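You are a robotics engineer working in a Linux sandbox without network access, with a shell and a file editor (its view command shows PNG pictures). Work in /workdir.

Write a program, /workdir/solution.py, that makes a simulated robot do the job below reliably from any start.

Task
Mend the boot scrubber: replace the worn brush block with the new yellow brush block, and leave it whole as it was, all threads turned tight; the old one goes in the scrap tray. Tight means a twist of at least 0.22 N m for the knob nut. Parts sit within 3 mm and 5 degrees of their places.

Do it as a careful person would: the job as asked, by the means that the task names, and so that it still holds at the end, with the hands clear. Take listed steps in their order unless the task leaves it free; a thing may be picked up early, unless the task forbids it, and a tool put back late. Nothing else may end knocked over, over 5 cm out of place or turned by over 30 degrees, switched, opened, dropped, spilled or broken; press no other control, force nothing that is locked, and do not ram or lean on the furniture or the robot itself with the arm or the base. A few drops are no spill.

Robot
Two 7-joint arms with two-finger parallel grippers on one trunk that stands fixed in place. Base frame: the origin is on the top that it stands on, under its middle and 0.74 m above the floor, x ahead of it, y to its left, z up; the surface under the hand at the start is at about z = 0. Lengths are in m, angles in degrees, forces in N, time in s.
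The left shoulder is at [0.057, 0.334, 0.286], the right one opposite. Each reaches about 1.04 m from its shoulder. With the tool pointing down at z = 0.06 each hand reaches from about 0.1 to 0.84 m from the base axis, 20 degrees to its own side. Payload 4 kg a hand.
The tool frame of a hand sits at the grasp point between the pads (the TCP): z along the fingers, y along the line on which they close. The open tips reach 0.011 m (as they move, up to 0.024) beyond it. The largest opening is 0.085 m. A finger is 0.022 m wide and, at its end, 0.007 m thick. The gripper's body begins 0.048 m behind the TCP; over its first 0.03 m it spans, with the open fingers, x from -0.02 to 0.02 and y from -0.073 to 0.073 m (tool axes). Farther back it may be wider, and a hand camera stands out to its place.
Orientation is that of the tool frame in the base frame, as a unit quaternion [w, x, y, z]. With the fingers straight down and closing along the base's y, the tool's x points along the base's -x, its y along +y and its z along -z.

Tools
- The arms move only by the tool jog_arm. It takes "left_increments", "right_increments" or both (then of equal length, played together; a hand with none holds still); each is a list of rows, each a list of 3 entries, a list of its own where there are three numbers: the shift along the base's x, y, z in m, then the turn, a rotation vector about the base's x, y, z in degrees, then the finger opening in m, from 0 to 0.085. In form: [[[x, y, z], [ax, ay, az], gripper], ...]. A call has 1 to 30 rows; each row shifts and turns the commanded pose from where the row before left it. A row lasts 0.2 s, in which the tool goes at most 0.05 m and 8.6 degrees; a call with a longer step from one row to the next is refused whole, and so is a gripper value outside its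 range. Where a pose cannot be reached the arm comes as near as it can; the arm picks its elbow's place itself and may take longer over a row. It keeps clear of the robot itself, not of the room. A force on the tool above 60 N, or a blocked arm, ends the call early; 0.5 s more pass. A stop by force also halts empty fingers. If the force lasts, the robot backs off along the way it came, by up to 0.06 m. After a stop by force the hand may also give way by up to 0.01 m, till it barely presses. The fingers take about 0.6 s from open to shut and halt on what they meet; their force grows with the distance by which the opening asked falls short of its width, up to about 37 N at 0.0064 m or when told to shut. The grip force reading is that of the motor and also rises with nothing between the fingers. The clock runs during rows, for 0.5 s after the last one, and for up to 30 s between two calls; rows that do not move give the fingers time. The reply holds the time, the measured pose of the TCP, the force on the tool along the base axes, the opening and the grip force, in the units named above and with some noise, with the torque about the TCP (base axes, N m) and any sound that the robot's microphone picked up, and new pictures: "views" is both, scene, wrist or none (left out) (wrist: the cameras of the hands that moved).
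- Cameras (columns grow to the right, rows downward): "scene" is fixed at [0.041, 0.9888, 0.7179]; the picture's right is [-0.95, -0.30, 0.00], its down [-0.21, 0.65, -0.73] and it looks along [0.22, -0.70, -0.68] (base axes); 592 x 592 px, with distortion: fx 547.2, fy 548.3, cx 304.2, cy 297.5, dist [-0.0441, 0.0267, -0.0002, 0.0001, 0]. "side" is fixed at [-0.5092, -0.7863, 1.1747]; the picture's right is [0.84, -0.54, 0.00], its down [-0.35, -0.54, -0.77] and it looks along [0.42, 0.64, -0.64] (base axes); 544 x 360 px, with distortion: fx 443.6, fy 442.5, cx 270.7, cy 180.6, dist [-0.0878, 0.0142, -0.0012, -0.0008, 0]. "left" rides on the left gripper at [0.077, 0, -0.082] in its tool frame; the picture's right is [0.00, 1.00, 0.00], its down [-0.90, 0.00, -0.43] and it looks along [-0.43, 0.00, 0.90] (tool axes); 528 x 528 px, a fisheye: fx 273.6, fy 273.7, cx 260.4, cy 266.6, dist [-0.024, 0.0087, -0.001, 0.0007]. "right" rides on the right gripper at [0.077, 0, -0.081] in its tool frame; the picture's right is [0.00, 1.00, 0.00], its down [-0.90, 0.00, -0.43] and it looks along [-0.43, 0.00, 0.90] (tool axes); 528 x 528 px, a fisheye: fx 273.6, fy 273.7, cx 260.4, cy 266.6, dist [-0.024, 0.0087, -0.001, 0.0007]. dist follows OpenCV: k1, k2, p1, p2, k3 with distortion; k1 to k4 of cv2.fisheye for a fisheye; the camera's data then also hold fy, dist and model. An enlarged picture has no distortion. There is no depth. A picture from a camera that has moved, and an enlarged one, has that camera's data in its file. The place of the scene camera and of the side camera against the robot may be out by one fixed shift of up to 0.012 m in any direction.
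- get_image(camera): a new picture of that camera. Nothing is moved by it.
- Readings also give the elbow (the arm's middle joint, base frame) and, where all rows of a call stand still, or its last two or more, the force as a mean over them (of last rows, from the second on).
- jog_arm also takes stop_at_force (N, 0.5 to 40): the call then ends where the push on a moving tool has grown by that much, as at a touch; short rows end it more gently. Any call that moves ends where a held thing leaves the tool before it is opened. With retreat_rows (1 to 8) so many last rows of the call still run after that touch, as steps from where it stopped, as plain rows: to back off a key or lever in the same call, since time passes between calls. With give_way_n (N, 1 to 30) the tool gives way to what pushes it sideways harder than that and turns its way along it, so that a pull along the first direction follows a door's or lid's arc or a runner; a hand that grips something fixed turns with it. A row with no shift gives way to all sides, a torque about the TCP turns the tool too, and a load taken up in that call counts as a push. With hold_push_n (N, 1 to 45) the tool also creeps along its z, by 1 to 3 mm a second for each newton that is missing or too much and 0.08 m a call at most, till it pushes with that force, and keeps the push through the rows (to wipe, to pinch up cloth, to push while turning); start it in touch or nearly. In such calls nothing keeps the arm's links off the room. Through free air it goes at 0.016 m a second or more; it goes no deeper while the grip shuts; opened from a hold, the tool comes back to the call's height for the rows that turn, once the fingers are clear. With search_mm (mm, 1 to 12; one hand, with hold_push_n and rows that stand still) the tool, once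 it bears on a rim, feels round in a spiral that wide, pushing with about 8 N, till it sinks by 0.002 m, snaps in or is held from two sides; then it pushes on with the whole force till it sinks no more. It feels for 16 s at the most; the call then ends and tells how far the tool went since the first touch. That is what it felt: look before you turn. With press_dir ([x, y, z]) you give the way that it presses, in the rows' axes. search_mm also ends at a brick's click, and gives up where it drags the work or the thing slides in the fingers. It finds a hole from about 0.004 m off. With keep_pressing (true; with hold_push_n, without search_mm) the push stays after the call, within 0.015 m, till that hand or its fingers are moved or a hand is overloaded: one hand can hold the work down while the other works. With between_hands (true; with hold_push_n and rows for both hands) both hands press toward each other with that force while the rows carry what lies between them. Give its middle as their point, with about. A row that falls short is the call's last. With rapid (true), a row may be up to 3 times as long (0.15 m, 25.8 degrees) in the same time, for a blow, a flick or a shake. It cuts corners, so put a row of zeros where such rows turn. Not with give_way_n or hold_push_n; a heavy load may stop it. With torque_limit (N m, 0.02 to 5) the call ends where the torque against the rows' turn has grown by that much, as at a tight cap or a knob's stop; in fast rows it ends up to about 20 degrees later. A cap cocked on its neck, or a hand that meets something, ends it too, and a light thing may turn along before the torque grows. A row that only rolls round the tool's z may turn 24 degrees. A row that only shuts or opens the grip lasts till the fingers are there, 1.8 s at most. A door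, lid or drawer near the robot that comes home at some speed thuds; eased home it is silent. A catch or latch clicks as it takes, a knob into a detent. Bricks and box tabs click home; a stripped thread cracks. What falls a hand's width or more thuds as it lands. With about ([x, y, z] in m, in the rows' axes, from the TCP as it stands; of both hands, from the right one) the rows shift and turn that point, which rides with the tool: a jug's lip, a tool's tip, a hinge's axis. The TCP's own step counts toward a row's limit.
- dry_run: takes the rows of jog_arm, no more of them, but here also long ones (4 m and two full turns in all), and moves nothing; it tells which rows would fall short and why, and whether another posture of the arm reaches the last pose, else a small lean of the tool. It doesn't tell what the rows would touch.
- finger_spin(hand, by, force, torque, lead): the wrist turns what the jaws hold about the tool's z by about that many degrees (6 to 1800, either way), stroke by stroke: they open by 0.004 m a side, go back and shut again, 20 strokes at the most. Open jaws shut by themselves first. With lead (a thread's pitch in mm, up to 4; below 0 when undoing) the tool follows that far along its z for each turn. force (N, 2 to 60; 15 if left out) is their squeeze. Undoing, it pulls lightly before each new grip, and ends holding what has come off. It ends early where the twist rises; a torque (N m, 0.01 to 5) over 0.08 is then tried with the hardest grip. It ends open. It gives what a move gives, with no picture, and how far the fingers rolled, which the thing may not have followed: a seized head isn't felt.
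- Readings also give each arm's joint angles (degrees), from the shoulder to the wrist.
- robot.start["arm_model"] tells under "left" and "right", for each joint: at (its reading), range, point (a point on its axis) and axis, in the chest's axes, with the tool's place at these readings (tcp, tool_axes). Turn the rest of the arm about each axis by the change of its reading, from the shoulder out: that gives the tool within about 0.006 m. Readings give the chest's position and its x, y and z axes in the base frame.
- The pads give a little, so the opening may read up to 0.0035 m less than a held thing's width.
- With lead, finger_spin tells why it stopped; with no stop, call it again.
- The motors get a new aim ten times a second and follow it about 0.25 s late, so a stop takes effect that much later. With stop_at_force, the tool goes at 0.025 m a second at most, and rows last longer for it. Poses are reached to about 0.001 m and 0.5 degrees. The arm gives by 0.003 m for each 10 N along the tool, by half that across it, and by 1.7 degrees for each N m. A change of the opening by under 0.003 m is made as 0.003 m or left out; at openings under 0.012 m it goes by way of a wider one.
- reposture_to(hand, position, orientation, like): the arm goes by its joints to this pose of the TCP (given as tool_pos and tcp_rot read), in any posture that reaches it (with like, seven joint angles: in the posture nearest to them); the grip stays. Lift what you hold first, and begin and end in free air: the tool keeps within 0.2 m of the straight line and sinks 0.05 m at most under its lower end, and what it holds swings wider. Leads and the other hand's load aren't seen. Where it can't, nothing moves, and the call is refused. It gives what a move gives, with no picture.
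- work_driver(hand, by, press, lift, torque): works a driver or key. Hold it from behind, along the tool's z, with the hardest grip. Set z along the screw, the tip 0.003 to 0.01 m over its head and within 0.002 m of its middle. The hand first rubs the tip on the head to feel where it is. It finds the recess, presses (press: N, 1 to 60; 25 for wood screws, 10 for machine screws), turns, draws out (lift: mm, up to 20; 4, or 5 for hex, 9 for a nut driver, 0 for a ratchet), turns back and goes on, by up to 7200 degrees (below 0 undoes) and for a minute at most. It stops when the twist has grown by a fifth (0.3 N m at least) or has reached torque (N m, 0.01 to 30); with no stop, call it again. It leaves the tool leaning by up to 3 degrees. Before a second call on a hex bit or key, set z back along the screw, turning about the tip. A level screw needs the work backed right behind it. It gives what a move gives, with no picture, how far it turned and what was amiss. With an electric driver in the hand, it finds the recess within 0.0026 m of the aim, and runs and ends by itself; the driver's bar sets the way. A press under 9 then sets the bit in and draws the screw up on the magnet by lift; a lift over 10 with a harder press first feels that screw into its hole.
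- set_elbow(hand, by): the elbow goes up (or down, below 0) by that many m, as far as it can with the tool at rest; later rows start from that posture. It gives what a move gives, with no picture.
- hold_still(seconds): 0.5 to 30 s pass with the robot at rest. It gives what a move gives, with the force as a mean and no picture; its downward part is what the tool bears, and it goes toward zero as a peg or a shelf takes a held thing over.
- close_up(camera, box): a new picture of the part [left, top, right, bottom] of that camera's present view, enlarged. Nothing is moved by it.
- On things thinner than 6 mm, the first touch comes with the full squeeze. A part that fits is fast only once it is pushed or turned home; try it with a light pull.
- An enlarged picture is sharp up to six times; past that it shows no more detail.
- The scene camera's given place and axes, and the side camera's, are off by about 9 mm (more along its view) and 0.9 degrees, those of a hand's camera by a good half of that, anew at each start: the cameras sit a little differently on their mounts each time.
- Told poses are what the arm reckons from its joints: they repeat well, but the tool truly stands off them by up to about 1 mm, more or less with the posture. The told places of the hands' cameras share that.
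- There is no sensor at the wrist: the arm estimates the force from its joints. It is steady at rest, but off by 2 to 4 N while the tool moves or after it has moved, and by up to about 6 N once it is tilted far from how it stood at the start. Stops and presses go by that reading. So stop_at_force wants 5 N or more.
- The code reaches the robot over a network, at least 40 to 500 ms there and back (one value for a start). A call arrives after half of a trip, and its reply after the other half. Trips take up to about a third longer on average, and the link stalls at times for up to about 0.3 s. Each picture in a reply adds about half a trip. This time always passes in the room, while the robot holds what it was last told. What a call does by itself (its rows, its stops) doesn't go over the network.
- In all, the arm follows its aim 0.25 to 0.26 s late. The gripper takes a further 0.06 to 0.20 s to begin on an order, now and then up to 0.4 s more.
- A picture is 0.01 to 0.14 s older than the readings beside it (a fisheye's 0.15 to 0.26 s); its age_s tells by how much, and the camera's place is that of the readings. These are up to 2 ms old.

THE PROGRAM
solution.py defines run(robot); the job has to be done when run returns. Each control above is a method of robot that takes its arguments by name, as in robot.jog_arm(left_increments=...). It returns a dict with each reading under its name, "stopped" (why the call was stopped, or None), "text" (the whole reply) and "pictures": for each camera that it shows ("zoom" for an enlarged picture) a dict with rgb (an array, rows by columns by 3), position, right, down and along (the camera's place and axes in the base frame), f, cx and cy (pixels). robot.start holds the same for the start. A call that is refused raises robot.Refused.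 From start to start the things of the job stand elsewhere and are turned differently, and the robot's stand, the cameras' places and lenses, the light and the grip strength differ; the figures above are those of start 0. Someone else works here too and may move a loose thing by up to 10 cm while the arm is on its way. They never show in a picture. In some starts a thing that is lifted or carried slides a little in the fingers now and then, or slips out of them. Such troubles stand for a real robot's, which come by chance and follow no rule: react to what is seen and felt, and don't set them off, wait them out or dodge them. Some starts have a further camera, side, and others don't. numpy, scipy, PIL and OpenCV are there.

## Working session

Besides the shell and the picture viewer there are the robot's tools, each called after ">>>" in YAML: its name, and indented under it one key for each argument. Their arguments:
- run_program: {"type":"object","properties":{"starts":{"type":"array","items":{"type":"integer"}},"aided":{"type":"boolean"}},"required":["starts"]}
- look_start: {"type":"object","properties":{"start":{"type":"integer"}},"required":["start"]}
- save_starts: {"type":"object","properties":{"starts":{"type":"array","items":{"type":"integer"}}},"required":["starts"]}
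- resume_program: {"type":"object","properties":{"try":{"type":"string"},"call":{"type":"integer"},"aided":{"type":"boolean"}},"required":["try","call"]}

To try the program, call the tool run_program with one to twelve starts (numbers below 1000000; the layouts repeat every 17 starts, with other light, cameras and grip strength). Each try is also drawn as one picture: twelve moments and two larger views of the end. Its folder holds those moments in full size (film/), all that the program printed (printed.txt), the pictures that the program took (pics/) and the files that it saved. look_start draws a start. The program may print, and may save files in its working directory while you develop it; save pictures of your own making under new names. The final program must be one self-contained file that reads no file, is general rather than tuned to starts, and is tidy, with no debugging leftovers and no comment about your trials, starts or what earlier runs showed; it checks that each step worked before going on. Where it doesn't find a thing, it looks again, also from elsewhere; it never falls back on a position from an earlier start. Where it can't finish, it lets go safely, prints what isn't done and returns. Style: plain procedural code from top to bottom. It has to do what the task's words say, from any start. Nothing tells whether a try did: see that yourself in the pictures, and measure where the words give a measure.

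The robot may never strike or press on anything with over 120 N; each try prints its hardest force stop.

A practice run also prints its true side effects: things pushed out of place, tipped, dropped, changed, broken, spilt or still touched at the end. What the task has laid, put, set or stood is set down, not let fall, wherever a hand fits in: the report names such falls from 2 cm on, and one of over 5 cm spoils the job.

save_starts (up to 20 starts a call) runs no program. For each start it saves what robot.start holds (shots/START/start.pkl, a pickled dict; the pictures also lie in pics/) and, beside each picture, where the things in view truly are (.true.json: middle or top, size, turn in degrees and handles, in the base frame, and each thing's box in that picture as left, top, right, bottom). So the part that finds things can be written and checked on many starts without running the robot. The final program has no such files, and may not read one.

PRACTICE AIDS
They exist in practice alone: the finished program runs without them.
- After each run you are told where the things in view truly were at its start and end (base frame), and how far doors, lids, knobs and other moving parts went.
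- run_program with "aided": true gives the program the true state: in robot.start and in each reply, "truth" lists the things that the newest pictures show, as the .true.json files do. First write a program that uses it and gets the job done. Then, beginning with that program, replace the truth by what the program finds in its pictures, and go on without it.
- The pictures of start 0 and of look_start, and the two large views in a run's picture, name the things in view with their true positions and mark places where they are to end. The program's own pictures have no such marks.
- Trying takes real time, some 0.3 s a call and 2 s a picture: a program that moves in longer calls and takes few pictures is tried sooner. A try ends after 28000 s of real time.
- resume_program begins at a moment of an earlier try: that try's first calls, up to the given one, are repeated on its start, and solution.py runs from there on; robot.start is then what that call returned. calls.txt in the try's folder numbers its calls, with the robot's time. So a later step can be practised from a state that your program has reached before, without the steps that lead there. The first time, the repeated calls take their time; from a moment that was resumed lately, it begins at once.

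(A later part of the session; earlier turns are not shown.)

```bash
cd /workdir && cat src/b_plan.py src/c_move.py
```

```text
# ---------------------------------------------------------------- reach and room

def arm_state(hand, pose):
    """A tool pose as bearing and radius of the wrist, height, roll against the bearing, and tilt."""
    wrist = pose[:3, 3] - WRIST * pose[:3, 2] - shoulder[hand]
    bearing = np.degrees(np.arctan2(wrist[1], wrist[0]))
    yaw = np.degrees(np.arctan2(pose[0, 1], -pose[1, 1]))
    tilt = turn_of(inverse(flat(yaw=yaw) @ DOWN) @ pose)
    return np.array([bearing, np.hypot(wrist[0], wrist[1]), pose[2, 3], wrap(yaw - bearing), *tilt])


def state_pose(hand, state):
    bearing, radius, height, roll = state[:4]
    pose = flat(yaw=bearing + roll) @ DOWN @ make_pose(turn=state[4:])
    wrist = shoulder[hand][:2] + radius * np.array([np.cos(np.radians(bearing)), np.sin(np.radians(bearing))])
    pose[:3, 3] = [*(wrist + WRIST * pose[:2, 2]), height]
    return pose


def on_map(layer, points):
    points = np.asarray(points)
    rows = np.clip(np.rint((points[..., 0] - MAP_X[0]) / CELL).astype(int), 0, len(MAP_X) - 1)
    columns = np.clip(np.rint((points[..., 1] - MAP_Y[0]) / CELL).astype(int), 0, len(MAP_Y) - 1)
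    return layer[rows, columns]


def hand_room(hand, pose):
    """The gap between the hand and the tall things: the mast, the arms' feet and what stands on the bench."""
    centres, radii = apply(pose, HAND_BALLS[:, :3]), HAND_BALLS[:, 3]
    return (tall_gap(hand, centres) - radii).min()


def tall_gap(hand, points):
    gap = np.hypot(on_map(room["to tall"], points), np.maximum(points[:, 2] - TALL, 0))
    feet = [((*shoulder[h][:2], 0), (*shoulder[h][:2], 0.3 if h == hand else 0.7), 0.052) for h in HANDS]
    for start, end, radius in MAST + feet:
        start, axis = np.array(start), np.subtract(end, start)
        share = np.clip((points - start) @ axis / (axis @ axis), 0, 1)
        gap = np.minimum(gap, np.linalg.norm(points - start - share[:, None] * axis, axis=1) - radius)
    return gap


def low_gap(points, without=()):
    """The distance of points from the things of the job."""
    boxes = [(pose, SIZE[KIND[name]]) for name, pose in things.items() if name not in without]
    if "base" in things:
        boxes += [(things["base"], (0.184, 0.132, 0.052)), (things["base"], (0.26, 0.02, STUD_TOP))]
    gap = np.full(len(points), 1.0)
    for pose, size in boxes:
        half = np.array(size) / 2
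        outside = np.abs(apply(inverse(pose), points) - [0, 0, half[2]]) - half
        gap = np.minimum(gap, np.linalg.norm(np.maximum(outside, 0), axis=1))
    return gap


def underside(kind):
    length, width, _ = SIZE[kind]
    return np.array([(x, y, 0) for x in np.linspace(-length / 2, length / 2, int(length / 0.025) + 2)
                     for y in np.linspace(-width / 2, width / 2, int(width / 0.025) + 2)])


def strain(hand, pose):
    """How awkward a tool pose is for an arm; infinite where it cannot go there."""
    wrist = pose[:3, 3] - WRIST * pose[:3, 2] - shoulder[hand]
    stretch = np.linalg.norm(wrist)
    bearing = np.degrees(np.arctan2(wrist[1], wrist[0]))
    roll = abs(wrap(np.degrees(np.arctan2(pose[0, 1], -pose[1, 1])) - bearing))
    if not NEAREST < stretch < FARTHEST or np.hypot(wrist[0], wrist[1]) < 0.16 or abs(bearing) > 125 or roll > 150:
        return np.inf
    gap = hand_room(hand, pose)
    if gap < 0.006:
        return np.inf
    return (max(0, 0.03 - gap) * 120 + max(0, 0.28 - stretch) * 40 + max(0, stretch - 0.68) * 30
            + (roll / 110) ** 4)


def column_strain(hand, pose, height):
    """The strain of coming down on a pose from above."""
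    low = strain(hand, pose)
    return low if low == np.inf else max(low, *(strain(hand, raised(pose, height * s)) for s in (0.5, 1)))


def route(hand, goal):
    """Poses that lead round the arm's foot to the goal, no higher than the things on the way ask for."""
    first, last = arm_state(hand, aim[hand]), arm_state(hand, goal)
    span = now[hand + "_grip_width"] / 2 + 0.01
    low_points, without = np.array([(x, y, 0.024) for x in (-0.011, 0.011) for y in (-span, 0, span)]), ()
    if hand in held:
        name, grip = held[hand]
        low_points, without = np.vstack([low_points, apply(inverse(grip), underside(KIND[name]))]), (name,)

    def gaps(pose):
        points = apply(pose, low_points)
        return np.array([min(hand_room(hand, pose), tall_gap(hand, points).min()), low_gap(points, without).min()])

    at_ends = np.minimum(gaps(aim[hand]), gaps(goal)) - 0.002
    needed, wanted = np.minimum([0.008, 0.015], at_ends), min(0.035, at_ends[0])
    change = np.abs(last - first)
    count = int(max(np.radians(change[0]) * max(first[1], last[1]) / 0.02, change[1] / 0.02, change[3:].max() / 8)) + 2
    shares = np.linspace(0, 1, count)
    middle = np.sqrt(np.abs(np.sin(np.pi * shares)))
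    ways = itertools.product((0, 0.02, 0.04, 0.06, 0.09, 0.13, 0.2, 0.28, 0.34),
                             (0, -0.04, 0.04, -0.08, 0.08, -0.14, 0.14, -0.22, 0.22), (0, 1))
    best = (np.inf, None)
    for cost, lift, bulge, unroll in sorted((2 * a + abs(b) + 0.1 * c, a, b, c) for a, b, c in ways):
        if cost >= best[0]:
            break
        states = first + shares[:, None] * (last - first)
        states[:, 1] += bulge * middle
        ceiling = (shoulder[hand][2] - WRIST * np.cos(np.radians(states[:, 5]))
                   + np.sqrt(np.maximum(FARTHEST ** 2 - states[:, 1] ** 2, 0)))
        states[:, 2] = np.minimum(np.maximum(states[:, 2], min(first[2], last[2]) + lift), ceiling)
        states[:, 3] *= 1 - unroll * middle
        poses, tightest = [], wanted
        for state in states:
            pose = state_pose(hand, state)
            stretch = np.linalg.norm(pose[:3, 3] - WRIST * pose[:3, 2] - shoulder[hand])
            if not NEAREST - 0.004 < stretch < FARTHEST + 0.003 or state[1] < 0.15 or ((gap := gaps(pose)) < needed).any():
                break
            poses.append(pose)
            tightest = min(tightest, gap[0])
        else:
            best = min(best, (cost + 8 * (wanted - tightest), poses), key=lambda way: way[0])
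    if best[1] is None:
        raise Trouble(f"no free way for the {hand} hand")
    return best[1] + [goal]


def grips(kind):
    """The ways to grip a kind of thing, each with what it costs."""
    yaws = range(0, 360, 30) if kind == "nut" else (0, 180)
    alongs = {"nut": (0,), "frame": (0,), "block": (0, -0.02, 0.02, -0.038, 0.038)}[kind]
    return [(abs(lean) / 6 + abs(along) * 70, grip_on(kind, yaw, lean, along))
            for yaw in yaws for lean in (0, -8, 8, -15, 15, -22, 22, -30, 30) for along in alongs]


def ways_to_take(name, goals=()):
    """(hand, grip) pairs that take a thing where it lies and reach one of the goals with it, best first."""
    ways = []
    for hand in HANDS:
        for cost, grip in grips(KIND[name]):
            cost += column_strain(hand, things[name] @ grip, 0.08)
            if goals and cost < np.inf:
                cost += min(column_strain(hand, goal @ grip, 0.06) for goal in goals)
            if cost < np.inf:
                ways.append((cost + 0.3 * is_resting(hand), hand, grip))
    return [way[1:] for way in sorted(ways, key=lambda way: way[0])]


def free_spot(name, hand, grip, for_both=False):
    """A bare place on the bench, near the thing, where this hand can set it down."""
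    kind, source = KIND[name], things[name]
    spots = np.array([(x, y, 0) for x in np.arange(0.08, 0.8, 0.02) for y in np.arange(-0.8, 0.8, 0.02)])
    radii = {h: np.linalg.norm(spots[:, :2] - shoulder[h][:2], axis=1) for h in HANDS}
    costs = 10 * np.linalg.norm(spots[:, :2] - source[:2, 3], axis=1)
    for h in HANDS if for_both else (hand,):
        costs += (200 if for_both else 20) * np.maximum(0, np.abs(radii[h] - 0.47) - 0.15)
    costs += 30 * np.maximum(0, 0.22 - spots[:, 0])
    usable = (on_map(room["to foreign"], spots) > SIZE[kind][1] / 2 + 0.02) & (low_gap(spots, (name,)) > 0.04)
    outline, best = underside(kind), (np.inf, None)
    for index in sorted(np.flatnonzero(usable), key=costs.__getitem__):
        if costs[index] > best[0]:
            break
        for turn in (0, -20, 20, -45, 45, -70, 70, -90, 90, -120, 120):
            spot = flat(*spots[index], yaw_of(source) + turn)
            points = apply(spot, outline)
            margin = min(on_map(room["to foreign"], points).min(), low_gap(points, (name,)).min(),
                         tall_gap(hand, points + [0, 0, 0.1]).min())
            if margin > (0.035 if kind == "nut" else 0.02):
                cost = (costs[index] + abs(turn) / 200 + 60 * max(0, 0.04 - margin)
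                        + column_strain(hand, spot @ grip, 0.12))
                if cost < best[0]:
                    best = (cost, spot)
    return best[1]


def sector(name):
    """(hand, lean, lowest yaw, highest yaw) of the strokes that turn a nut on its stud."""
    axis, best = flat(*place_of(name)[:3, 3]), (np.inf, None)
    for hand, lean in itertools.product(HANDS, (0, -8, 8, -15, 15, -22, 22, -30, 30)):
        yaws = arm_state(hand, axis @ DOWN)[0] + np.arange(-150, 151, 15)
        strains = [column_strain(hand, axis @ grip_on("nut", yaw, lean), 0.05) for yaw in yaws]
        for low, high in itertools.combinations(range(len(yaws)), 2):
            if 3 <= high - low <= 14:
                cost = abs(lean) / 4 + max(strains[low:high + 1]) + 60 / (high - low)
                if cost < best[0]:
                    best = (cost, (hand, lean, yaws[low], yaws[high]))
    if best[1] is None:
        raise Trouble(f"no hand can turn the {name}")
    return best[1]


# ---------------------------------------------------------------- moving

def rows_through(start, poses, opening, step, turn):
    """Rows for jog_arm that lead in straight pieces through the poses."""
    rows = []
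    for pose in poses:
        shift, spin = pose[:3, 3] - start[:3, 3], turn_of(pose @ inverse(start))
        count = int(np.ceil(max(np.linalg.norm(shift) / step, np.linalg.norm(spin) / turn) - 1e-4))
        rows += [[(shift / count).tolist(), (spin / count).tolist(), float(opening)] for _ in range(count)]
        start = pose
    return rows


def follow(robot, hand, poses, step=0.03, turn=8.5, **limits):
    """Move through the poses. Returns whether it got to the end; only a move with limits may stop short."""
    rows = rows_through(aim[hand], poses, jaws[hand], step, turn)
    for first in range(0, len(rows), 30):
        reply = robot.jog_arm(**{hand + "_increments": rows[first:first + 30]}, **limits)
        now.update(reply)
        fell_short = "short by" in reply["text"]
        if reply["stopped"] or fell_short:
            aim[hand] = tool_pose(hand)
            if fell_short or not limits:
                raise Trouble(f"the {hand} hand stopped: {reply['stopped'] or 'out of reach'}")
            return False
    aim[hand] = poses[-1]
    return True


def set_jaws(robot, hand, opening):
    jaws[hand] = opening
    now.update(robot.jog_arm(**{hand + "_increments": [[[0, 0, 0], [0, 0, 0], float(opening)]]}))


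def rest_pose(hand):
    return state_pose(hand, [75 * SIDE[hand], 0.33, HIGH, 0, 0, 0, 0])


def is_resting(hand):
    return np.linalg.norm(aim[hand][:3, 3] - rest_pose(hand)[:3, 3]) < 0.02


def rest(robot, hand):
    if not is_resting(hand):
        follow(robot, hand, route(hand, rest_pose(hand)), step=0.045)


def travel(robot, hand, goal):
    """Take one hand to a pose in free air, with the other one out of its way."""
    rest(robot, HANDS[1 - HANDS.index(hand)])
    follow(robot, hand, route(hand, goal))


def unfold(robot, hand):
    """Raise an arm and bring it to its rest with the elbow up and the wrist in the middle of its range."""
    follow(robot, hand, [raised(aim[hand], max(0.0, HIGH - aim[hand][2, 3]))])
    pose = rest_pose(hand)
    wrist = pose[:3, 3] + [0, 0, WRIST] - shoulder[hand]
    stretch = np.linalg.norm(wrist)
    elbow = np.degrees(np.arccos((stretch ** 2 - UPPER_ARM ** 2 - FOREARM ** 2) / (2 * UPPER_ARM * FOREARM)))
    upper = np.degrees(np.arccos(wrist[2] / stretch)
                       - np.arccos((UPPER_ARM ** 2 + stretch ** 2 - FOREARM ** 2) / (2 * UPPER_ARM * stretch)))
    joints = [-SIDE[hand] * arm_state(hand, pose)[0], upper, 0, elbow, 0, 180 - upper - elbow, 0]
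    x, y, z, w = Rotation.from_matrix(pose[:3, :3]).as_quat().tolist()
    now.update(robot.reposture_to(hand=hand, position=pose[:3, 3].tolist(), orientation=[w, x, y, z],
                                  like=[float(angle) for angle in joints]))
    aim[hand] = tool_pose(hand) if now["stopped"] else pose


def lower(robot, hand, goal, beyond=0.003):
    """Go straight down to a pose and a little beyond, till something is felt. Returns the height left."""
    line = aim[hand]
    if not follow(robot, hand, [raised(goal, -beyond)], step=0.003, stop_at_force=6):
        aim[hand] = raised(goal, aim[hand][2, 3] - goal[2, 3])
    return tool_pose(hand)[2, 3] - goal[2, 3]
```

```bash
cd /workdir && cat src/d_see.py
```

```text
# ---------------------------------------------------------------- what the things look like

# Convex solids from front to back, each with its own colour and the one round it (None: any other).
# A solid without a colour only hides what lies behind it.
TUFTS = np.vstack([box((-0.067, 0.067), (-0.019, 0.019), (0.018,)), box((-0.068, 0.068), (-0.0205, 0.0205), (0.043,))])
WOOD = box((-0.09, 0.09), (-0.025, 0.025), (0, 0.018))
FIN = np.vstack([box((-0.073, 0.073), (-0.005, 0.005), (0, 0.02)), box((-0.0585, 0.0585), (-0.005, 0.005), (0.046,))])
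MODEL = {
    "fingers": [("dark", None, np.vstack([box((-0.0104, 0.0088), (side * 0.0425, side * 0.0485), (0.0093,)),
                                          box((-0.0106, 0), (side * 0.0425,), (-0.028,))])) for side in (-1, 1)],
    "base": [("green", "bench", box((-0.15, 0.15), (-0.085, 0.085), (0, 0.007)))],
    "tray": [("grey", "bench", box((-0.12, 0.12), (-0.07, 0.07), (0, 0.035)))],
    "nut": [("red", None, drum(0.0165, (0.018, 0.032))), ("brass", None, drum(0.0105, (0, 0.018)))],
    "frame": [(None, None, FIN)]
    + [("grey", None, box((end * 0.073, end * 0.089), (-0.066, 0.066), (0, 0.004))) for end in (-1, 1)]
    + [("grey", None, box((end * 0.089, end * 0.138), (-0.016, 0.016), (0, 0.004))) for end in (-1, 1)],
    "new block": [("yellow", None, TUFTS)],
    "worn block": [("brown", None, WOOD)],
    "block": [(None, None, TUFTS * [1.03, 1.1, 1]), ("wood", "green", WOOD)],
}

# How far a fit may shift and turn a thing along and about its own axes; 0 holds one fixed.
FIXED = (0, 0, 0, 0, 0, 0)
LYING = (0.01, 0.01, 0, 0, 0, 5)
SLIDING = (0.005, 0.002, 0.004, 0, 4, 0.5)
ANYHOW = (0.005, 0.005, 0.004, 3, 3, 3)
ENOUGH = 0.3    # the share of an outline that has to meet an edge


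# ---------------------------------------------------------------- pictures

def told_camera(picture):
    return np.vstack([np.transpose([picture[key] for key in ("right", "down", "along", "position")]), [0, 0, 0, 1]])


def make_view(hand, picture):
    return {"hand": hand, "tool": told_camera(picture) @ inverse(told_mount[hand]), "rgb": np.float32(picture["rgb"]),
            "focal": np.array([picture["f"], picture["fy"]]), "middle": np.array([picture["cx"], picture["cy"]]),
            "dist": np.array(picture["dist"]), "blind": finger_solids(now[hand + "_grip_width"])}


def look(robot, hand):
    return make_view(hand, robot.get_image(camera=hand)["pictures"][hand])


def with_blind(view, solids):
    """A copy of a view in which other solids, given in the tool's frame, hide parts of the picture."""
    return {"blind": solids, **{key: view[key] for key in ("hand", "tool", "rgb", "focal", "middle", "dist")}}


def camera_pose(view):
    return view["tool"] @ mount[view["hand"]]


def project(view, points, camera=None):
    """The pixels at which points show in a fisheye picture."""
    local = apply(inverse(camera_pose(view) if camera is None else camera), points)
    radius = np.hypot(local[..., 0], local[..., 1]) + 1e-12
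    angle = np.minimum(np.arctan2(radius, local[..., 2]), 1.5)
    bent = angle * (1 + sum(k * angle ** (2 * power) for power, k in enumerate(view["dist"], 1)))
    return local[..., :2] * (bent / radius)[..., None] * view["focal"] + view["middle"]


def sample(image, pixels):
    """The values of an image at a grid of pixels; 0 outside it."""
    return cv2.remap(np.float32(image), np.float32(pixels), None, cv2.INTER_LINEAR)


def finger_solids(opening):
    """Solids in the tool's frame that cover the fingers and their links."""
    half, tips, solids = opening / 2, finger_tips(opening), []
    for side in (-1, 1):
        pad = box((-0.013, 0.013), (side * (half - 0.001), side * (half + 0.010)), (tips - 0.04, tips + 0.001))
        link = box((-0.02, 0.02), (side * (half + 0.003), side * (half + 0.034)), (tips - 0.06, tips - 0.045))
        root = box((-0.022, 0.022), (side * half, side * 0.073), (-0.08, -0.055))
        solids += [np.vstack([pad, link]), np.vstack([link, root])]
    return solids


def clear_of_hand(view):
    """Which pixels lie in the fisheye's circle and are not hidden by the gripper."""
    hidden = np.ones(view["rgb"].shape[:2], np.uint8)
    cv2.circle(hidden, np.int32(view["middle"]).tolist(), int(1.04 * view["focal"][0]), 0, -1)
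    hidden[int(view["middle"][1] + 0.53 * view["focal"][1]):] = 1
    for solid in view["blind"]:
        cv2.fillConvexPoly(hidden, cv2.convexHull(np.int32(project(view, apply(view["tool"], solid)))), 1)
    return hidden == 0


def chroma(view):
    """Red and blue against green, and green itself, as logarithms."""
    levels = np.log(cv2.GaussianBlur(view["rgb"], (0, 0), 1.0) + 4)
    return levels[..., 0] - levels[..., 1], levels[..., 2] - levels[..., 1], levels[..., 1]


def learn_bench_colour(view):
    """All colours are judged against the commonest one on the bench between the two arms."""
    pixels = project(view, grid(np.arange(-0.1, 0.26, 0.003), np.arange(-0.26, 0.26, 0.003)))
    seen = sample(clear_of_hand(view), pixels) > 0.9
    tones = np.stack([sample(layer, pixels)[seen] for layer in chroma(view)], -1)
    centre = max(tones[::50], key=lambda tone: (np.abs(tones - tone) < [0.015, 0.02, 0.25]).all(1).sum())
    bench_colour[view["hand"]] = np.median(tones[(np.abs(tones - centre) < [0.03, 0.04, 0.3]).all(1)], 0)


def colour(view, name):
    """The mask of the pixels that have a colour."""
    if name not in view:
        red, blue, light = (layer - bench for layer, bench in zip(chroma(view), bench_colour[view["hand"]]))
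        green, clear = -red - 0.7 * blue, clear_of_hand(view)
        masks = {"bench": (np.abs(red) < 0.045) & (np.abs(blue) < 0.06) & (light > -0.9),
                 "green": (green > 0.06) & (red < -0.12) & (blue > -0.15) & (light < 0),
                 "red": (red > 0.28) & (blue > -0.15) & (light > -2.6),
                 "yellow": (blue < -0.35) & (red > -0.03) & (red < 0.27) & (light > -1.7),
                 "wood": (np.abs(red - 0.03) < 0.09) & (np.abs(blue + 0.1) < 0.18) & (light > -1.5),
                 "grey": (blue > 0.1) & (blue < 0.42) & (np.abs(green) < 0.06) & (light > -1.3),
                 "brass": (blue < -0.22) & (red > -0.03) & (red < 0.4) & (light > -2.4),
                 "brown": (red > 0.02) & (red < 0.28) & (blue > -0.35) & (blue < 0.03) & (light < -0.6),
                 "dark": light < -0.45, "clear": True}
        masks["yellow"] = cv2.morphologyEx(cv2.medianBlur(np.uint8(masks["yellow"]), 3), cv2.MORPH_CLOSE,
                                           cv2.getStructuringElement(cv2.MORPH_ELLIPSE, (17, 17))) > 0
        view.update({key: mask & clear for key, mask in masks.items()})
    return view[name]


def from_above(views, name, points):
    """For a grid of points, the share of the pictures in which each has a colour; steep looks count most."""
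    total, weights = 0, 0
    for view in views:
        pixels, ray = project(view, points), camera_pose(view)[:3, 3] - points
        steepness = (ray[..., 2] / np.linalg.norm(ray, axis=-1)) ** 4
        total += steepness * sample(colour(view, name), pixels)
        weights += steepness * sample(colour(view, "clear"), pixels)
    return total / (weights + 1e-3)


# ---------------------------------------------------------------- fitting outlines

def outline(view, pose, solid):
    """Points on the silhouette of a convex solid: in its own frame, as pixels, and the outward normals there."""
    rays = apply(pose, solid) - camera_pose(view)[:3, 3]
    ring = solid[cv2.convexHull(np.float32(rays[:, :2] / np.minimum(rays[:, 2:], -0.001)), returnPoints=False).ravel()]
    sides = np.roll(ring, -1, 0) - ring
    lengths = np.linalg.norm(sides, axis=1)
    marks = np.arange(0, lengths.sum() - 1e-6, 0.007 * np.linalg.norm(rays, axis=1).mean())
    on = np.searchsorted(np.cumsum(lengths), marks)
    tangents = sides[on] / lengths[on, None]
    points = ring[on] + tangents * (marks - (np.cumsum(lengths) - lengths)[on])[:, None]
    pixels = project(view, apply(pose, points))
    along = project(view, apply(pose, points + 1e-4 * tangents)) - pixels
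    return points, pixels, along[:, ::-1] * [-1, 1] / (np.linalg.norm(along, axis=1, keepdims=True) + 1e-12)


def edges(view, pose, model, reach):
    """The picture's edges near a model's outline: model points, edge pixels, normals; and all normals in sight."""
    found, uncovered = [], np.uint8(colour(view, "clear"))
    steps = np.arange(-reach - 2.5, reach + 2.6, 0.5)
    for inside, outside, solid in model:
        points, pixels, normals = outline(view, pose, solid)
        lines = pixels[:, None] + steps[:, None] * normals[:, None]
        clear = sample(uncovered, lines) > 0.5
        cv2.fillPoly(uncovered, [np.int32(pixels)], 0)
        if inside is None:
            continue
        within = sample(colour(view, inside), lines) > 0.5
        beyond = clear & (sample(colour(view, outside), lines) > 0.5 if outside else ~within)
        if inside == "yellow":  # Bristles have no sharp edge of their own.
            shades = sample(cv2.GaussianBlur(100.0 * colour(view, inside), (0, 0), 1.5), lines)[..., None]
        else:
            shades = sample(view["rgb"], lines)
        slope = np.linalg.norm(shades[:, 4:] - shades[:, :-4], axis=2)
        before, peak, after = slope[:, 2:-4], slope[:, 3:-3], slope[:, 4:-2]
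        merit = peak * (within[:, :-10] & beyond[:, 10:] & (peak >= before) & (peak > after))
        best = np.arange(len(points)), (merit * (1 - 0.5 * np.abs(steps[5:-5]) / reach)).argmax(1)
        good = merit[best] > 6
        bend = np.minimum(before - 2 * peak + after, -1e-6)
        shift = steps[5:-5][best[1]] + 0.25 * ((before - after) / bend)[best]
        found.append((points[good], (pixels + shift[:, None] * normals)[good], normals[good],
                      normals[clear[:, len(steps) // 2 + 5]]))
    return [np.vstack(part) for part in zip(*found)]


def fit(model, pose, views, freedom, mount_freedom=FIXED, reaches=(12, 8, 4, 2)):
    """Move a model till its outline lies on the pictures' edges.

    With mount_freedom the camera's mount is corrected as well. Returns the pose and the share of the
    outline in sight that met an edge, for the direction in which that share is least.
    """
    spread, values = np.array([*freedom, *mount_freedom], float), np.zeros(12)
    hand, free = views[0]["hand"], spread > 0
    first_pose, first_mount = pose, mount[hand]

    def unpack(scaled):
        values[free] = scaled * spread[free]
        return first_pose @ make_pose(values[:3], values[3:6]), make_pose(values[6:9], values[9:]) @ first_mount

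    def misses(scaled):
        thing, camera = unpack(scaled)
        return np.concatenate([
            ((project(view, apply(thing, points), view["tool"] @ camera if view["hand"] == hand else None) - pixels)
             * normals).sum(1) for view, (points, pixels, normals, _) in zip(views, matches)])

    scaled = np.zeros(free.sum())
    for reach in reaches:
        matches = [edges(view, pose, model, reach) for view in views]
        scaled = least_squares(lambda x: np.concatenate([misses(x), 0.5 * x]), scaled,
                               loss="soft_l1" if reach > 5 else "cauchy", f_scale=0.5, max_nfev=15).x
        pose, mount[hand] = unpack(scaled)
    met = np.vstack([match[2] for match in matches])[np.abs(misses(scaled)) < 1.5]
    in_sight = np.vstack([match[3] for match in matches])
    return pose, np.linalg.eigvals(inverse(in_sight.T @ in_sight + 2 * np.eye(2)) @ met.T @ met).real.min()


def explained(model, pose, views):
    """How many more pixels inside a model's silhouette have the right colour than the wrong one."""
    count = 0
    for view in views:
        drawn = np.zeros(view["rgb"].shape[:2], np.uint8)
        for number in range(len(model), 0, -1):
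            cv2.fillPoly(drawn, [np.int32(16 * outline(view, pose, model[number - 1][2])[1])], number, shift=4)
        for number, (inside, _, _) in enumerate(model, 1):
            count += 2 * colour(view, inside)[drawn == number].sum() - colour(view, "clear")[drawn == number].sum()
    return count
```

```bash
cd /workdir && cat src/e_find.py src/z_dev.py; cat old/src_aided/x_aided.py
```

```text
# ---------------------------------------------------------------- finding things

def model_of(name):
    """A block shows by its wood on the green plate, and by its own colour on the bench."""
    return MODEL[name if name in MODEL and name not in fitted else KIND[name]]


def kept_block():
    return things["base"] @ flat(0, -SEAT_Y, SEAT_Z)


def only_for(name, view):
    """A view without the parts that the hand's load hides or in which a thing of the same colour shows."""
    hiding = []
    load, grip = held.get(view["hand"], (name, None))
    if load != name:
        hiding += [apply(inverse(grip), solid) for _, _, solid in MODEL[KIND[load]]]
    if name == "new block" and name not in fitted:
        hiding.append(apply(inverse(view["tool"]) @ kept_block(), TUFTS * [1.1, 1.3, 1.05]))
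    if name in NUTS:
        other = things[NUTS[1 - NUTS.index(name)]]
        hiding.append(apply(inverse(view["tool"]) @ other, drum(0.021, (0, 0.034))))
    return with_blind(view, view["blind"] + hiding) if hiding else view


def note(name, pose):
    """Keep a thing's new pose. What is on the scrubber moves with it."""
    if name == "base":
        for part in fitted:
            things[part] = pose @ inverse(things["base"]) @ things[part]
    things[name] = pose


def track(name, views):
    """Measure a thing that lies about where it was. Returns whether it showed there."""
    pose, share = fit(model_of(name), things[name], [only_for(name, view) for view in views], LYING)
    if share > ENOUGH:
        note(name, pose)
    return share > ENOUGH


def likely_poses(model, views, region):
    """The places in a region of the map at which a model's colour has its shape, the likeliest first."""
    shade = next(inside for inside, _, _ in model if inside)
    solids = [solid for inside, _, solid in model if inside == shade]
    half = int(np.abs(np.vstack(solids)).max() * 1.2 / CELL) + 6
    window = tuple(slice(max(0, span.min() - half), span.max() + half) for span in np.nonzero(region))
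    xs, ys = MAP_X[window[0]], MAP_Y[window[1]]
    seen = from_above(views, shade, grid(xs, ys, np.vstack(solids)[:, 2].mean()))
    yaws, scores = np.arange(0, 180, 3), []
    for yaw in yaws:
        shape = np.zeros((2 * half + 1, 2 * half + 1), np.float32)
        for solid in solids:
            corners = np.int32(16 * (apply(flat(yaw=yaw), solid)[:, 1::-1] / CELL + half))
            cv2.fillConvexPoly(shape, cv2.convexHull(corners), 1, shift=4)
        rim = cv2.dilate(shape, np.ones((11, 11))) - cv2.dilate(shape, np.ones((3, 3)))
        scores.append(cv2.filter2D(seen, -1, shape / shape.sum() - 0.7 * rim / rim.sum()))
    best, poses = np.max(scores, 0) * region[window], []
    while best.max() > 0.1 and len(poses) < 3:
        row, column = np.unravel_index(best.argmax(), best.shape)
        poses.append(flat(xs[row], ys[column], 0, yaws[np.argmax([score[row, column] for score in scores])]))
        best[np.hypot(*np.meshgrid(ys - ys[column], xs - xs[row])) < 0.04] = 0
    return poses


def search(name, views, radius=2.0):
    """Look for a thing on the bench, within a radius of where it was. Returns whether it showed."""
    was = things.get(name, flat())
    region = room["bench"] & (np.linalg.norm(grid(MAP_X, MAP_Y)[..., :2] - was[:2, 3], axis=2) < radius)
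    views = [only_for(name, view) for view in views]
    for guess in likely_poses(model_of(name), views, region) if region.any() else ():
        pose, share = fit(model_of(name), guess, views, LYING)
        if share > ENOUGH:
            note(name, pose @ flat(yaw=180 * (abs(wrap(yaw_of(pose) - yaw_of(was))) > 90)))
            return True
    return False


def shows(name, views, radius):
    lying = "base" if name in fitted else name
    return (track(lying, views) or search(lying, views, radius)) and (name == lying or track(name, views))


def lookout(hand, bearing, radius):
    return state_pose(hand, [bearing * SIDE[hand], radius, HIGH, 0, 0, 0, 0])


def find(robot, hand, name):
    """Find a thing from where the hand is, or else from high above the bench. Returns whether the hand stayed."""
    if shows(name, [look(robot, hand)], 0.16):
        return True
    places = [(one, lookout(one, *place)) for one in HANDS for place in LOOKOUTS + MORE_LOOKOUTS]
    places.sort(key=lambda place: apart(place[1], things[name]) + 0.15 * (place[0] != hand))
    for number, (one, pose) in enumerate(places[:10]):
        travel(robot, one, pose)
        if shows(name, [look(robot, one)], 0.2 + 0.1 * number):
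            return False
    raise Trouble(f"the {name} is not to be seen")


def calibrate(views):
    """Measure where a hand's camera sits from the tips of the open fingers."""
    upright = [dict(with_blind(view, []), tool=DOWN) for view in views]
    if fit(MODEL["fingers"], DOWN, upright, FIXED, (0.004, 0.004, 0.004, 0, 0, 0.5), (24, 14, 8, 4, 2))[1] < 0.1:
        raise Trouble(f"the {views[0]['hand']} camera does not show its fingers")


def map_bench(views):
    """Mark where the bench is bare in any picture, and the outline of its top."""
    points = grid(MAP_X, MAP_Y)
    bare = np.any([sample(colour(view, "bench"), project(view, points)) > 0.5 for view in views], 0)
    patches, _ = ndimage.label(ndimage.binary_opening(bare, iterations=2))
    sizes = np.bincount(patches.ravel())
    sizes[0] = 0
    near_main = ndimage.binary_dilation(patches == sizes.argmax(), iterations=int(0.2 / CELL))
    room["bare"] = np.isin(patches, [n for n in np.unique(patches[near_main]) if sizes[n] * CELL ** 2 > 0.004])
    outline_cells = cv2.convexHull(np.argwhere(room["bare"])[:, ::-1].astype(np.int32))
    room["bench"] = cv2.fillConvexPoly(np.zeros(bare.shape, np.uint8), outline_cells, 1) > 0


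def map_strangers(views):
    """Map the distances from what does not belong to the job. What is pale among it counts as tall."""
    points = grid(MAP_X, MAP_Y)
    ours = low_gap(points.reshape(-1, 3)).reshape(points.shape[:2]) < 0.008
    foreign = ndimage.binary_opening(~room["bare"] & ~ours, iterations=3, border_value=1)
    feet = [np.hypot(*(points[..., :2] - foot[:2]).T).T < 0.08 for foot in (*shoulder.values(), (0, 0))]
    pale = foreign & (from_above(views, "grey", points) > 0.3) & ~np.any(feet, 0)
    tall = ndimage.binary_opening(ndimage.binary_closing(pale, iterations=4), iterations=8)
    tall = ndimage.binary_dilation(tall, iterations=8, mask=foreign & ~np.any(feet, 0))
    room["to foreign"] = ndimage.distance_transform_edt(~foreign) * CELL
    room["to tall"] = ndimage.distance_transform_edt(~tall) * CELL


def read_bench(views):
    """Find the things of the job in pictures from above. Returns whether all of them showed."""
    map_bench(views)
    if not search("base", views):
        return False
    for hand in HANDS:
        own = [view for view in views if view["hand"] == hand]
        fit(MODEL["base"], things["base"], own, LYING, (0, 0, 0, 0.3, 0.3, 0))
        calibrate(own)
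    seat = grid(np.linspace(-0.05, 0.05, 20), np.linspace(-0.012, 0.012, 8), 0.036)
    yellow = [from_above(views, "yellow", apply(pose, seat)).mean() for pose in (place_of("worn block"), kept_block())]
    if yellow[0] > yellow[1]:
        things["base"] = things["base"] @ flat(yaw=180)
    return abs(yellow[0] - yellow[1]) > 0.3 and search("tray", views) and search("new block", views)


def survey(robot):
    """Look the bench over with both hands' cameras."""
    views = []
    for places in (LOOKOUTS, MORE_LOOKOUTS):
        for hand in HANDS:
            for place in places:
                travel(robot, hand, lookout(hand, *place))
                views.append(look(robot, hand))
            learn_bench_colour(views[-1])
            calibrate(views[-len(places):])
        if read_bench(views):
            fitted.update([*NUTS, "frame", "worn block"])
            things.update({name: place_of(name) for name in fitted})
            map_strangers(views)
            return
    raise Trouble("the scrubber, the tray and the new block are not all to be seen")




LOG={'label':'','calls':[]}
_run=run
class _Spy:
    def __init__(s,r): s.r=r; s.start=r.start; s.Refused=r.Refused
    def __getattr__(s,n):
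        f=getattr(s.r,n)
        def g(**k):
            import traceback
            r=f(**k)
            e={a:b for a,b in r.items() if a not in('pictures','text')}
            e['call']=n; e['label']=LOG['label']; e['args']={a:(b if 'incr' not in a else len(b)) for a,b in k.items()}
            e['stack']=[x.name for x in traceback.extract_stack()[:-1]][-7:]
            e['extra']=[l for l in r['text'].split('\n') if not l.startswith(('left_','right_','chest','time_s','left joints','right joints'))]
            if r.get('pictures'):
                e['now']={a:b for a,b in now.items() if a.startswith(('left_','right_','time_s'))}
                e['things']=dict(things); e['held']=dict(held); e['aim']=dict(aim); e['fitted']=set(fitted)
                e['mount']=dict(globals().get('mount',{}))
                e['pics']={c:{a:(b if a!='rgb' else cv2.imencode('.png',b)[1].tobytes()) for a,b in p.items()} for c,p in r['pictures'].items()}
            LOG['calls'].append(e)
            return r
        return g
def run(robot):
    import pickle,io,contextlib,traceback
    out=io.StringIO()
    try:
        with contextlib.redirect_stdout(out): _run(_Spy(robot))
    except Exception:
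        out.write(traceback.format_exc())
        raise
    finally:
        pickle.dump(LOG['calls'],open('log.pkl','wb')); open('out.txt','w').write(out.getvalue())
        print(out.getvalue()[-160:])
# ---- aided job
def true_list(label):
    return [t for t in now['truth'] if t['name']==label]
def true_pose(name, near):
    if "MOCK" in __import__("os").environ: return None
    label={'first nut':'knob nut','second nut':'knob nut','frame':'clamp frame','worn block':'worn brush block','new block':'yellow brush block'}[name]
    c=true_list(label)
    if name=='new block': c=[t for t in c if np.linalg.norm(np.array(t['centre'][:2])-apply(things['base'],[0,-SEAT_Y,0])[:2])>0.01 or t['centre'][2]>0.035]
    if not c: return None
    t=min(c,key=lambda t:np.linalg.norm(np.array(t['centre'][:2])-near[:2,3]))
    yaw=yaw_of(near) if 'nut' in name else yaw_of(near)+wrap(t['yaw']-yaw_of(near),180)
    return flat(t['centre'][0],t['centre'][1],t['centre'][2]-SIZE[KIND[name]][2]/2,yaw),t['tilt']
def snap(robot,hand,label):
    LOG['label']=label
    now.update(robot.get_image(camera=hand))
def see(robot,hand,name,label):
    snap(robot,hand,label+' '+name)
    r=true_pose(name,things[name])
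    if r is None: return False
    p,tilt=r
    if apart(p,things[name])>0.0015 or abs(wrap(yaw_of(p)-yaw_of(things[name])))>1.2 or tilt>3:
        d=apart(p,things[name]); print('MOVED',name,label,round(d,4),'tilt',tilt,now['time_s']); things[name]=p
        return d>0.01
    return False
def see_held(robot,hand,label):
    name,grip=held[hand]
    snap(robot,hand,'held '+label+' '+name)
    exp=tool_pose(hand)@inverse(grip)
    r=true_pose(name,exp)
    if r: print('  held',label,name,((inverse(exp)@r[0])[:3,3]*1000).round(1),'tilt',r[1],'w',now[hand+'_grip_width'],now['time_s'])
    if now[hand+'_grip_width']<WIDTH[KIND[name]]*0.4: raise Trouble('lost '+name)
def survey(robot):
    seen={}
    for hand in HANDS:
        for b,r in ((75,0.33),(20,0.40),(-22,0.56),(-62,0.33)):
            travel(robot,hand,state_pose(hand,[b*SIDE[hand],r,HIGH,0,0,0,0]))
            snap(robot,hand,'survey')
            for t in now['truth']: seen[(t['name'],tuple(t.get('centre',t.get('top'))))]=t
    T=list(seen.values())
    g=lambda n:[t for t in T if t['name']==n]
    a,b=[np.array(t['centre'][:2]) for t in g('knob nut')][-2:]
    base=flat(*(a+b)/2,0,np.degrees(np.arctan2(*(a-b)[::-1])))
    if apply(inverse(base),g('worn brush block')[-1]['centre'])[1]<0: base=base@flat(yaw=180)
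    things['base']=base
    for n in ('first nut','second nut','frame','worn block'): things[n]=place_of(n)
    t=[t for t in g('yellow brush block') if t['centre'][2]<0.025][-1]; things['new block']=flat(*t['centre'][:2],0,t['yaw'])
    t=g('scrap tray')[-1]; things['tray']=flat(*t.get('centre',t.get('top'))[:2],0,t['yaw'])
    P=np.stack([*np.meshgrid(MAP_X,MAP_Y,indexing='ij'),np.zeros((len(MAP_X),len(MAP_Y)))],-1)
    def foot(ts):
        m=np.zeros(P.shape[:2],bool)
        for t in ts: m|=(np.abs(apply(inverse(flat(*t['centre'][:2],0,t['yaw'])),P)[...,:2])<np.array(t['size'][:2])/2).all(-1)
        return m
    tall=foot(g('leaflet'))
    room['to tall']=ndimage.distance_transform_edt(~tall)*CELL
    side=things['tray'][0,3]>0.6
    off=(np.abs(P[...,1]-0.045)>0.375) if side else (P[...,0]>0.68)
    room['to foreign']=ndimage.distance_transform_edt(~(tall|off|foot(g('repair log book'))))*CELL
def over(robot,hand,name,grip):
    kind=KIND[name]
    h=next(h for h in (0.14,0.11,0.08,0.05) if strain(hand,raised(things[name]@grip,h))<np.inf)
    jaws[hand]=WIDE
    travel(robot,hand,raised(things[name]@grip,h))
    if see(robot,hand,name,'high'): return False
    jaws[hand]=OPENING[kind]
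    follow(robot,hand,[raised(things[name]@grip,SIZE[kind][2]-PAD_Z[kind]+0.022)])
    if see(robot,hand,name,'low'): return False
    follow(robot,hand,[raised(things[name]@grip,SIZE[kind][2]-PAD_Z[kind]+0.018)])
    left=lower(robot,hand,things[name]@grip,0)
    if left>0.002: print('  descent stopped',name,left,now[hand+'_contact_force'])
    return True
def take(robot,name,goals=()):
    for _ in range(3):
        ways=ways_to_take(name,goals); direct=bool(ways)
        hand,grip=(ways or ways_to_take(name))[0]
        print('take',name,hand,arm_state(hand,things[name]@grip)[[1,3,5]].round(2).tolist(),grip[0,3].round(3),direct,now['time_s'])
        if over(robot,hand,name,grip): break
    set_jaws(robot,hand,0); held[hand]=(name,inverse(things[name])@aim[hand])
    see_held(robot,hand,'gripped')
    ok=follow(robot,hand,[raised(aim[hand],0.02)],step=0.005,stop_at_force=15)
    print('  lift',ok,now[hand+'_contact_force'])
    if not ok: raise Trouble('stuck')
    follow(robot,hand,[raised(aim[hand],0.045 if name=='worn block' else 0.025)])
    see_held(robot,hand,'lifted')
    return hand,direct
def put(robot,hand,goal,hover):
    name,grip=held[hand];kind=KIND[name]
    travel(robot,hand,raised(goal@grip,hover))
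    see_held(robot,hand,'hover')
    if hover>0.03:
        follow(robot,hand,[raised(goal@grip,0.02)],step=0.005,stop_at_force=8); see_held(robot,hand,'near')
    left=lower(robot,hand,goal@grip)
    print('  put',name,'left',round(left,4),now[hand+'_contact_force'],now['time_s'])
    see_held(robot,hand,'down')
    set_jaws(robot,hand,OPENING[kind]); del held[hand]; things[name]=goal
    follow(robot,hand,[raised(aim[hand],0.06)],step=0.015)
    jaws[hand]=WIDE
    h=next(h for h in (0.07,0.04,0.01,0.001) if h<0.002 or strain(hand,raised(aim[hand],h))<np.inf)
    follow(robot,hand,[raised(aim[hand],h)])
    see(robot,hand,name,'after')
def set_aside(robot,hand,both=False):
    name,grip=held[hand]
    spot=free_spot(name,hand,grip,both); print('spot',spot[:2,3].round(2))
    put(robot,hand,spot,0.02)
def bring(robot,name,goals):
    for _ in range(2):
        hand,direct=take(robot,name,goals)
        if direct: break
        set_aside(robot,hand,True)
    return hand,min(goals,key=lambda g:column_strain(hand,g@held[hand][1],0.06))
def spin(robot,hand,axis,by,rise,turn=None,**limits):
    start=aim[hand]
    rolls=start[2,2]<-0.99999 and apart(start,axis)<1e-4
    turn=turn or (20 if rolls else 8)
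    n=int(np.ceil(abs(by)/turn))
    poses=[axis@flat(z=rise*s,yaw=by*s)@inverse(axis)@start for s in np.arange(1,n+1)/n]
    ok=follow(robot,hand,poses,turn=turn+0.1,**limits)
    if ok: return by
    done=wrap(yaw_of(aim[hand]@inverse(start))-by/2)+by/2
    aim[hand]=axis@flat(z=rise*done/by,yaw=done)@inverse(axis)@start
    return done
def undo(robot,name):
    hand,lean,lo,hi=sector(name); print('undo',name,hand,lean,lo,hi,now['time_s'])
    axis=things[name]=flat(*place_of(name)[:3,3])
    over(robot,hand,name,grip_on('nut',(lo+hi)/2,lean))
    yaw=(lo+hi)/2; total=0
    for i in range(60):
        spin(robot,hand,axis,lo-yaw,0); yaw=lo
        if i==0: snap(robot,hand,'round '+name)
        set_jaws(robot,hand,0)
        d=spin(robot,hand,axis,hi-lo,PITCH*(hi-lo)/360,torque_limit=0.9); total+=d; yaw+=d
        if d!=hi-lo: print('  torque stop',total,now[hand+'_torque'])
        if total>5.6*360:
            z0=tool_pose(hand)[2,3];a=aim[hand];f0=now[hand+'_contact_force'][2]
            follow(robot,hand,[raised(a,0.004)],step=0.002)
            print('  pull',round(total),round(tool_pose(hand)[2,3]-z0,4),f0,now[hand+'_contact_force'][2])
            if tool_pose(hand)[2,3]-z0>0.0028 and now[hand+'_contact_force'][2]-f0>-3.5: break
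            follow(robot,hand,[a])
        set_jaws(robot,hand,OPENING['nut'])
        if i==0: snap(robot,hand,'round '+name)
    held[hand]=(name,inverse(raised(axis,THREAD+0.004))@aim[hand])
    ok=follow(robot,hand,[raised(aim[hand],0.015)],step=0.005,stop_at_force=10)
    if not ok: raise Trouble('nut stuck')
    see_held(robot,hand,'lifted')
    set_aside(robot,hand)
def do_up(robot,name):
    hand,lean,lo,hi=sector(name); print('do up',name,hand,lean,lo,hi,now['time_s'])
    axis=flat(*place_of(name)[:3,3])
    for _ in range(3):
        things[name]=flat(*things[name][:3,3])
        y=min(range(0,360,15),key=lambda y:column_strain(hand,things[name]@grip_on('nut',y,lean),0.08)+abs(wrap(y-hi))/200)
        grip=grip_on('nut',y,lean)
        if over(robot,hand,name,grip): break
    set_jaws(robot,hand,0); held[hand]=(name,grip_on('nut',hi,lean)); see_held(robot,hand,'gripped')
    follow(robot,hand,[raised(aim[hand],0.02)])
    top=raised(axis,THREAD)@held[hand][1]
    travel(robot,hand,raised(top,0.02)); see_held(robot,hand,'hover')
    left=lower(robot,hand,top); print('  on stud',round(left,4),now[hand+'_contact_force'])
    see_held(robot,hand,'down')
    follow(robot,hand,[raised(aim[hand],-0.0015)])
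    total=0;yaw=hi
    for i in range(60):
        slow=total+hi-lo>5.3*360
        d=spin(robot,hand,axis,lo-hi,PITCH*(lo-hi)/360,turn=5 if slow else None,torque_limit=0.35 if slow else 0.5); total-=d; yaw+=d
        tz=now[hand+'_torque'][2]
        if i<2 or d!=lo-hi: print('  stroke',round(total),tz,[(t['centre'][2],round(wrap(t['yaw']-yaw_of(things['base']),180))) for t in true_list('knob nut')])
        if d!=lo-hi and total>1500:
            for k in range(8):
                if now[hand+'_torque'][2]>0.6: break
                spin(robot,hand,axis,-3,0,turn=3)
                print('   ',now[hand+'_torque'][2],[round(wrap(t['yaw']-yaw_of(things['base']),180)) for t in true_list('knob nut')])
            break
        set_jaws(robot,hand,OPENING['nut']); held.pop(hand,None)
        if i==0: snap(robot,hand,'started '+name)
        spin(robot,hand,axis,hi-yaw,0.0015 if i==0 else 0); yaw=hi
        set_jaws(robot,hand,0)
    set_jaws(robot,hand,OPENING['nut']); print('   released',now[hand+'_torque'][2]); things[name]=axis
    snap(robot,hand,'tight '+name)
    follow(robot,hand,[raised(aim[hand],0.05)],step=0.015)
def run(robot):
    now.update(robot.start)
    for hand in HANDS:
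        aim[hand],jaws[hand]=tool_pose(hand),WIDE
        shoulder[hand]=np.array([*robot.start['arm_model'][hand]['point'][0][:2],0])+now['chest position']
    room['to tall']=np.zeros((len(MAP_X),len(MAP_Y)))
    for hand in HANDS: unfold(robot,hand)
    survey(robot)
    try:
        for n in ('first nut','second nut'): undo(robot,n)
        hand,_=take(robot,'frame'); set_aside(robot,hand)
        hand,goal=bring(robot,'worn block',[things['tray']@flat(z=TRAY_FLOOR,yaw=y) for y in (0,180)]); put(robot,hand,goal,0.05)
        hand,goal=bring(robot,'new block',[place_of('new block')@flat(yaw=y) for y in (0,180)]); put(robot,hand,goal,0.06)
        hand,goal=bring(robot,'frame',[place_of('frame')]); put(robot,hand,goal,0.045)
        for n in ('second nut','first nut'): do_up(robot,n)
        for hand in HANDS: rest(robot,hand)
    except Trouble as e:
        print('TROUBLE',e,now['time_s'],now['text'][-400:])
```

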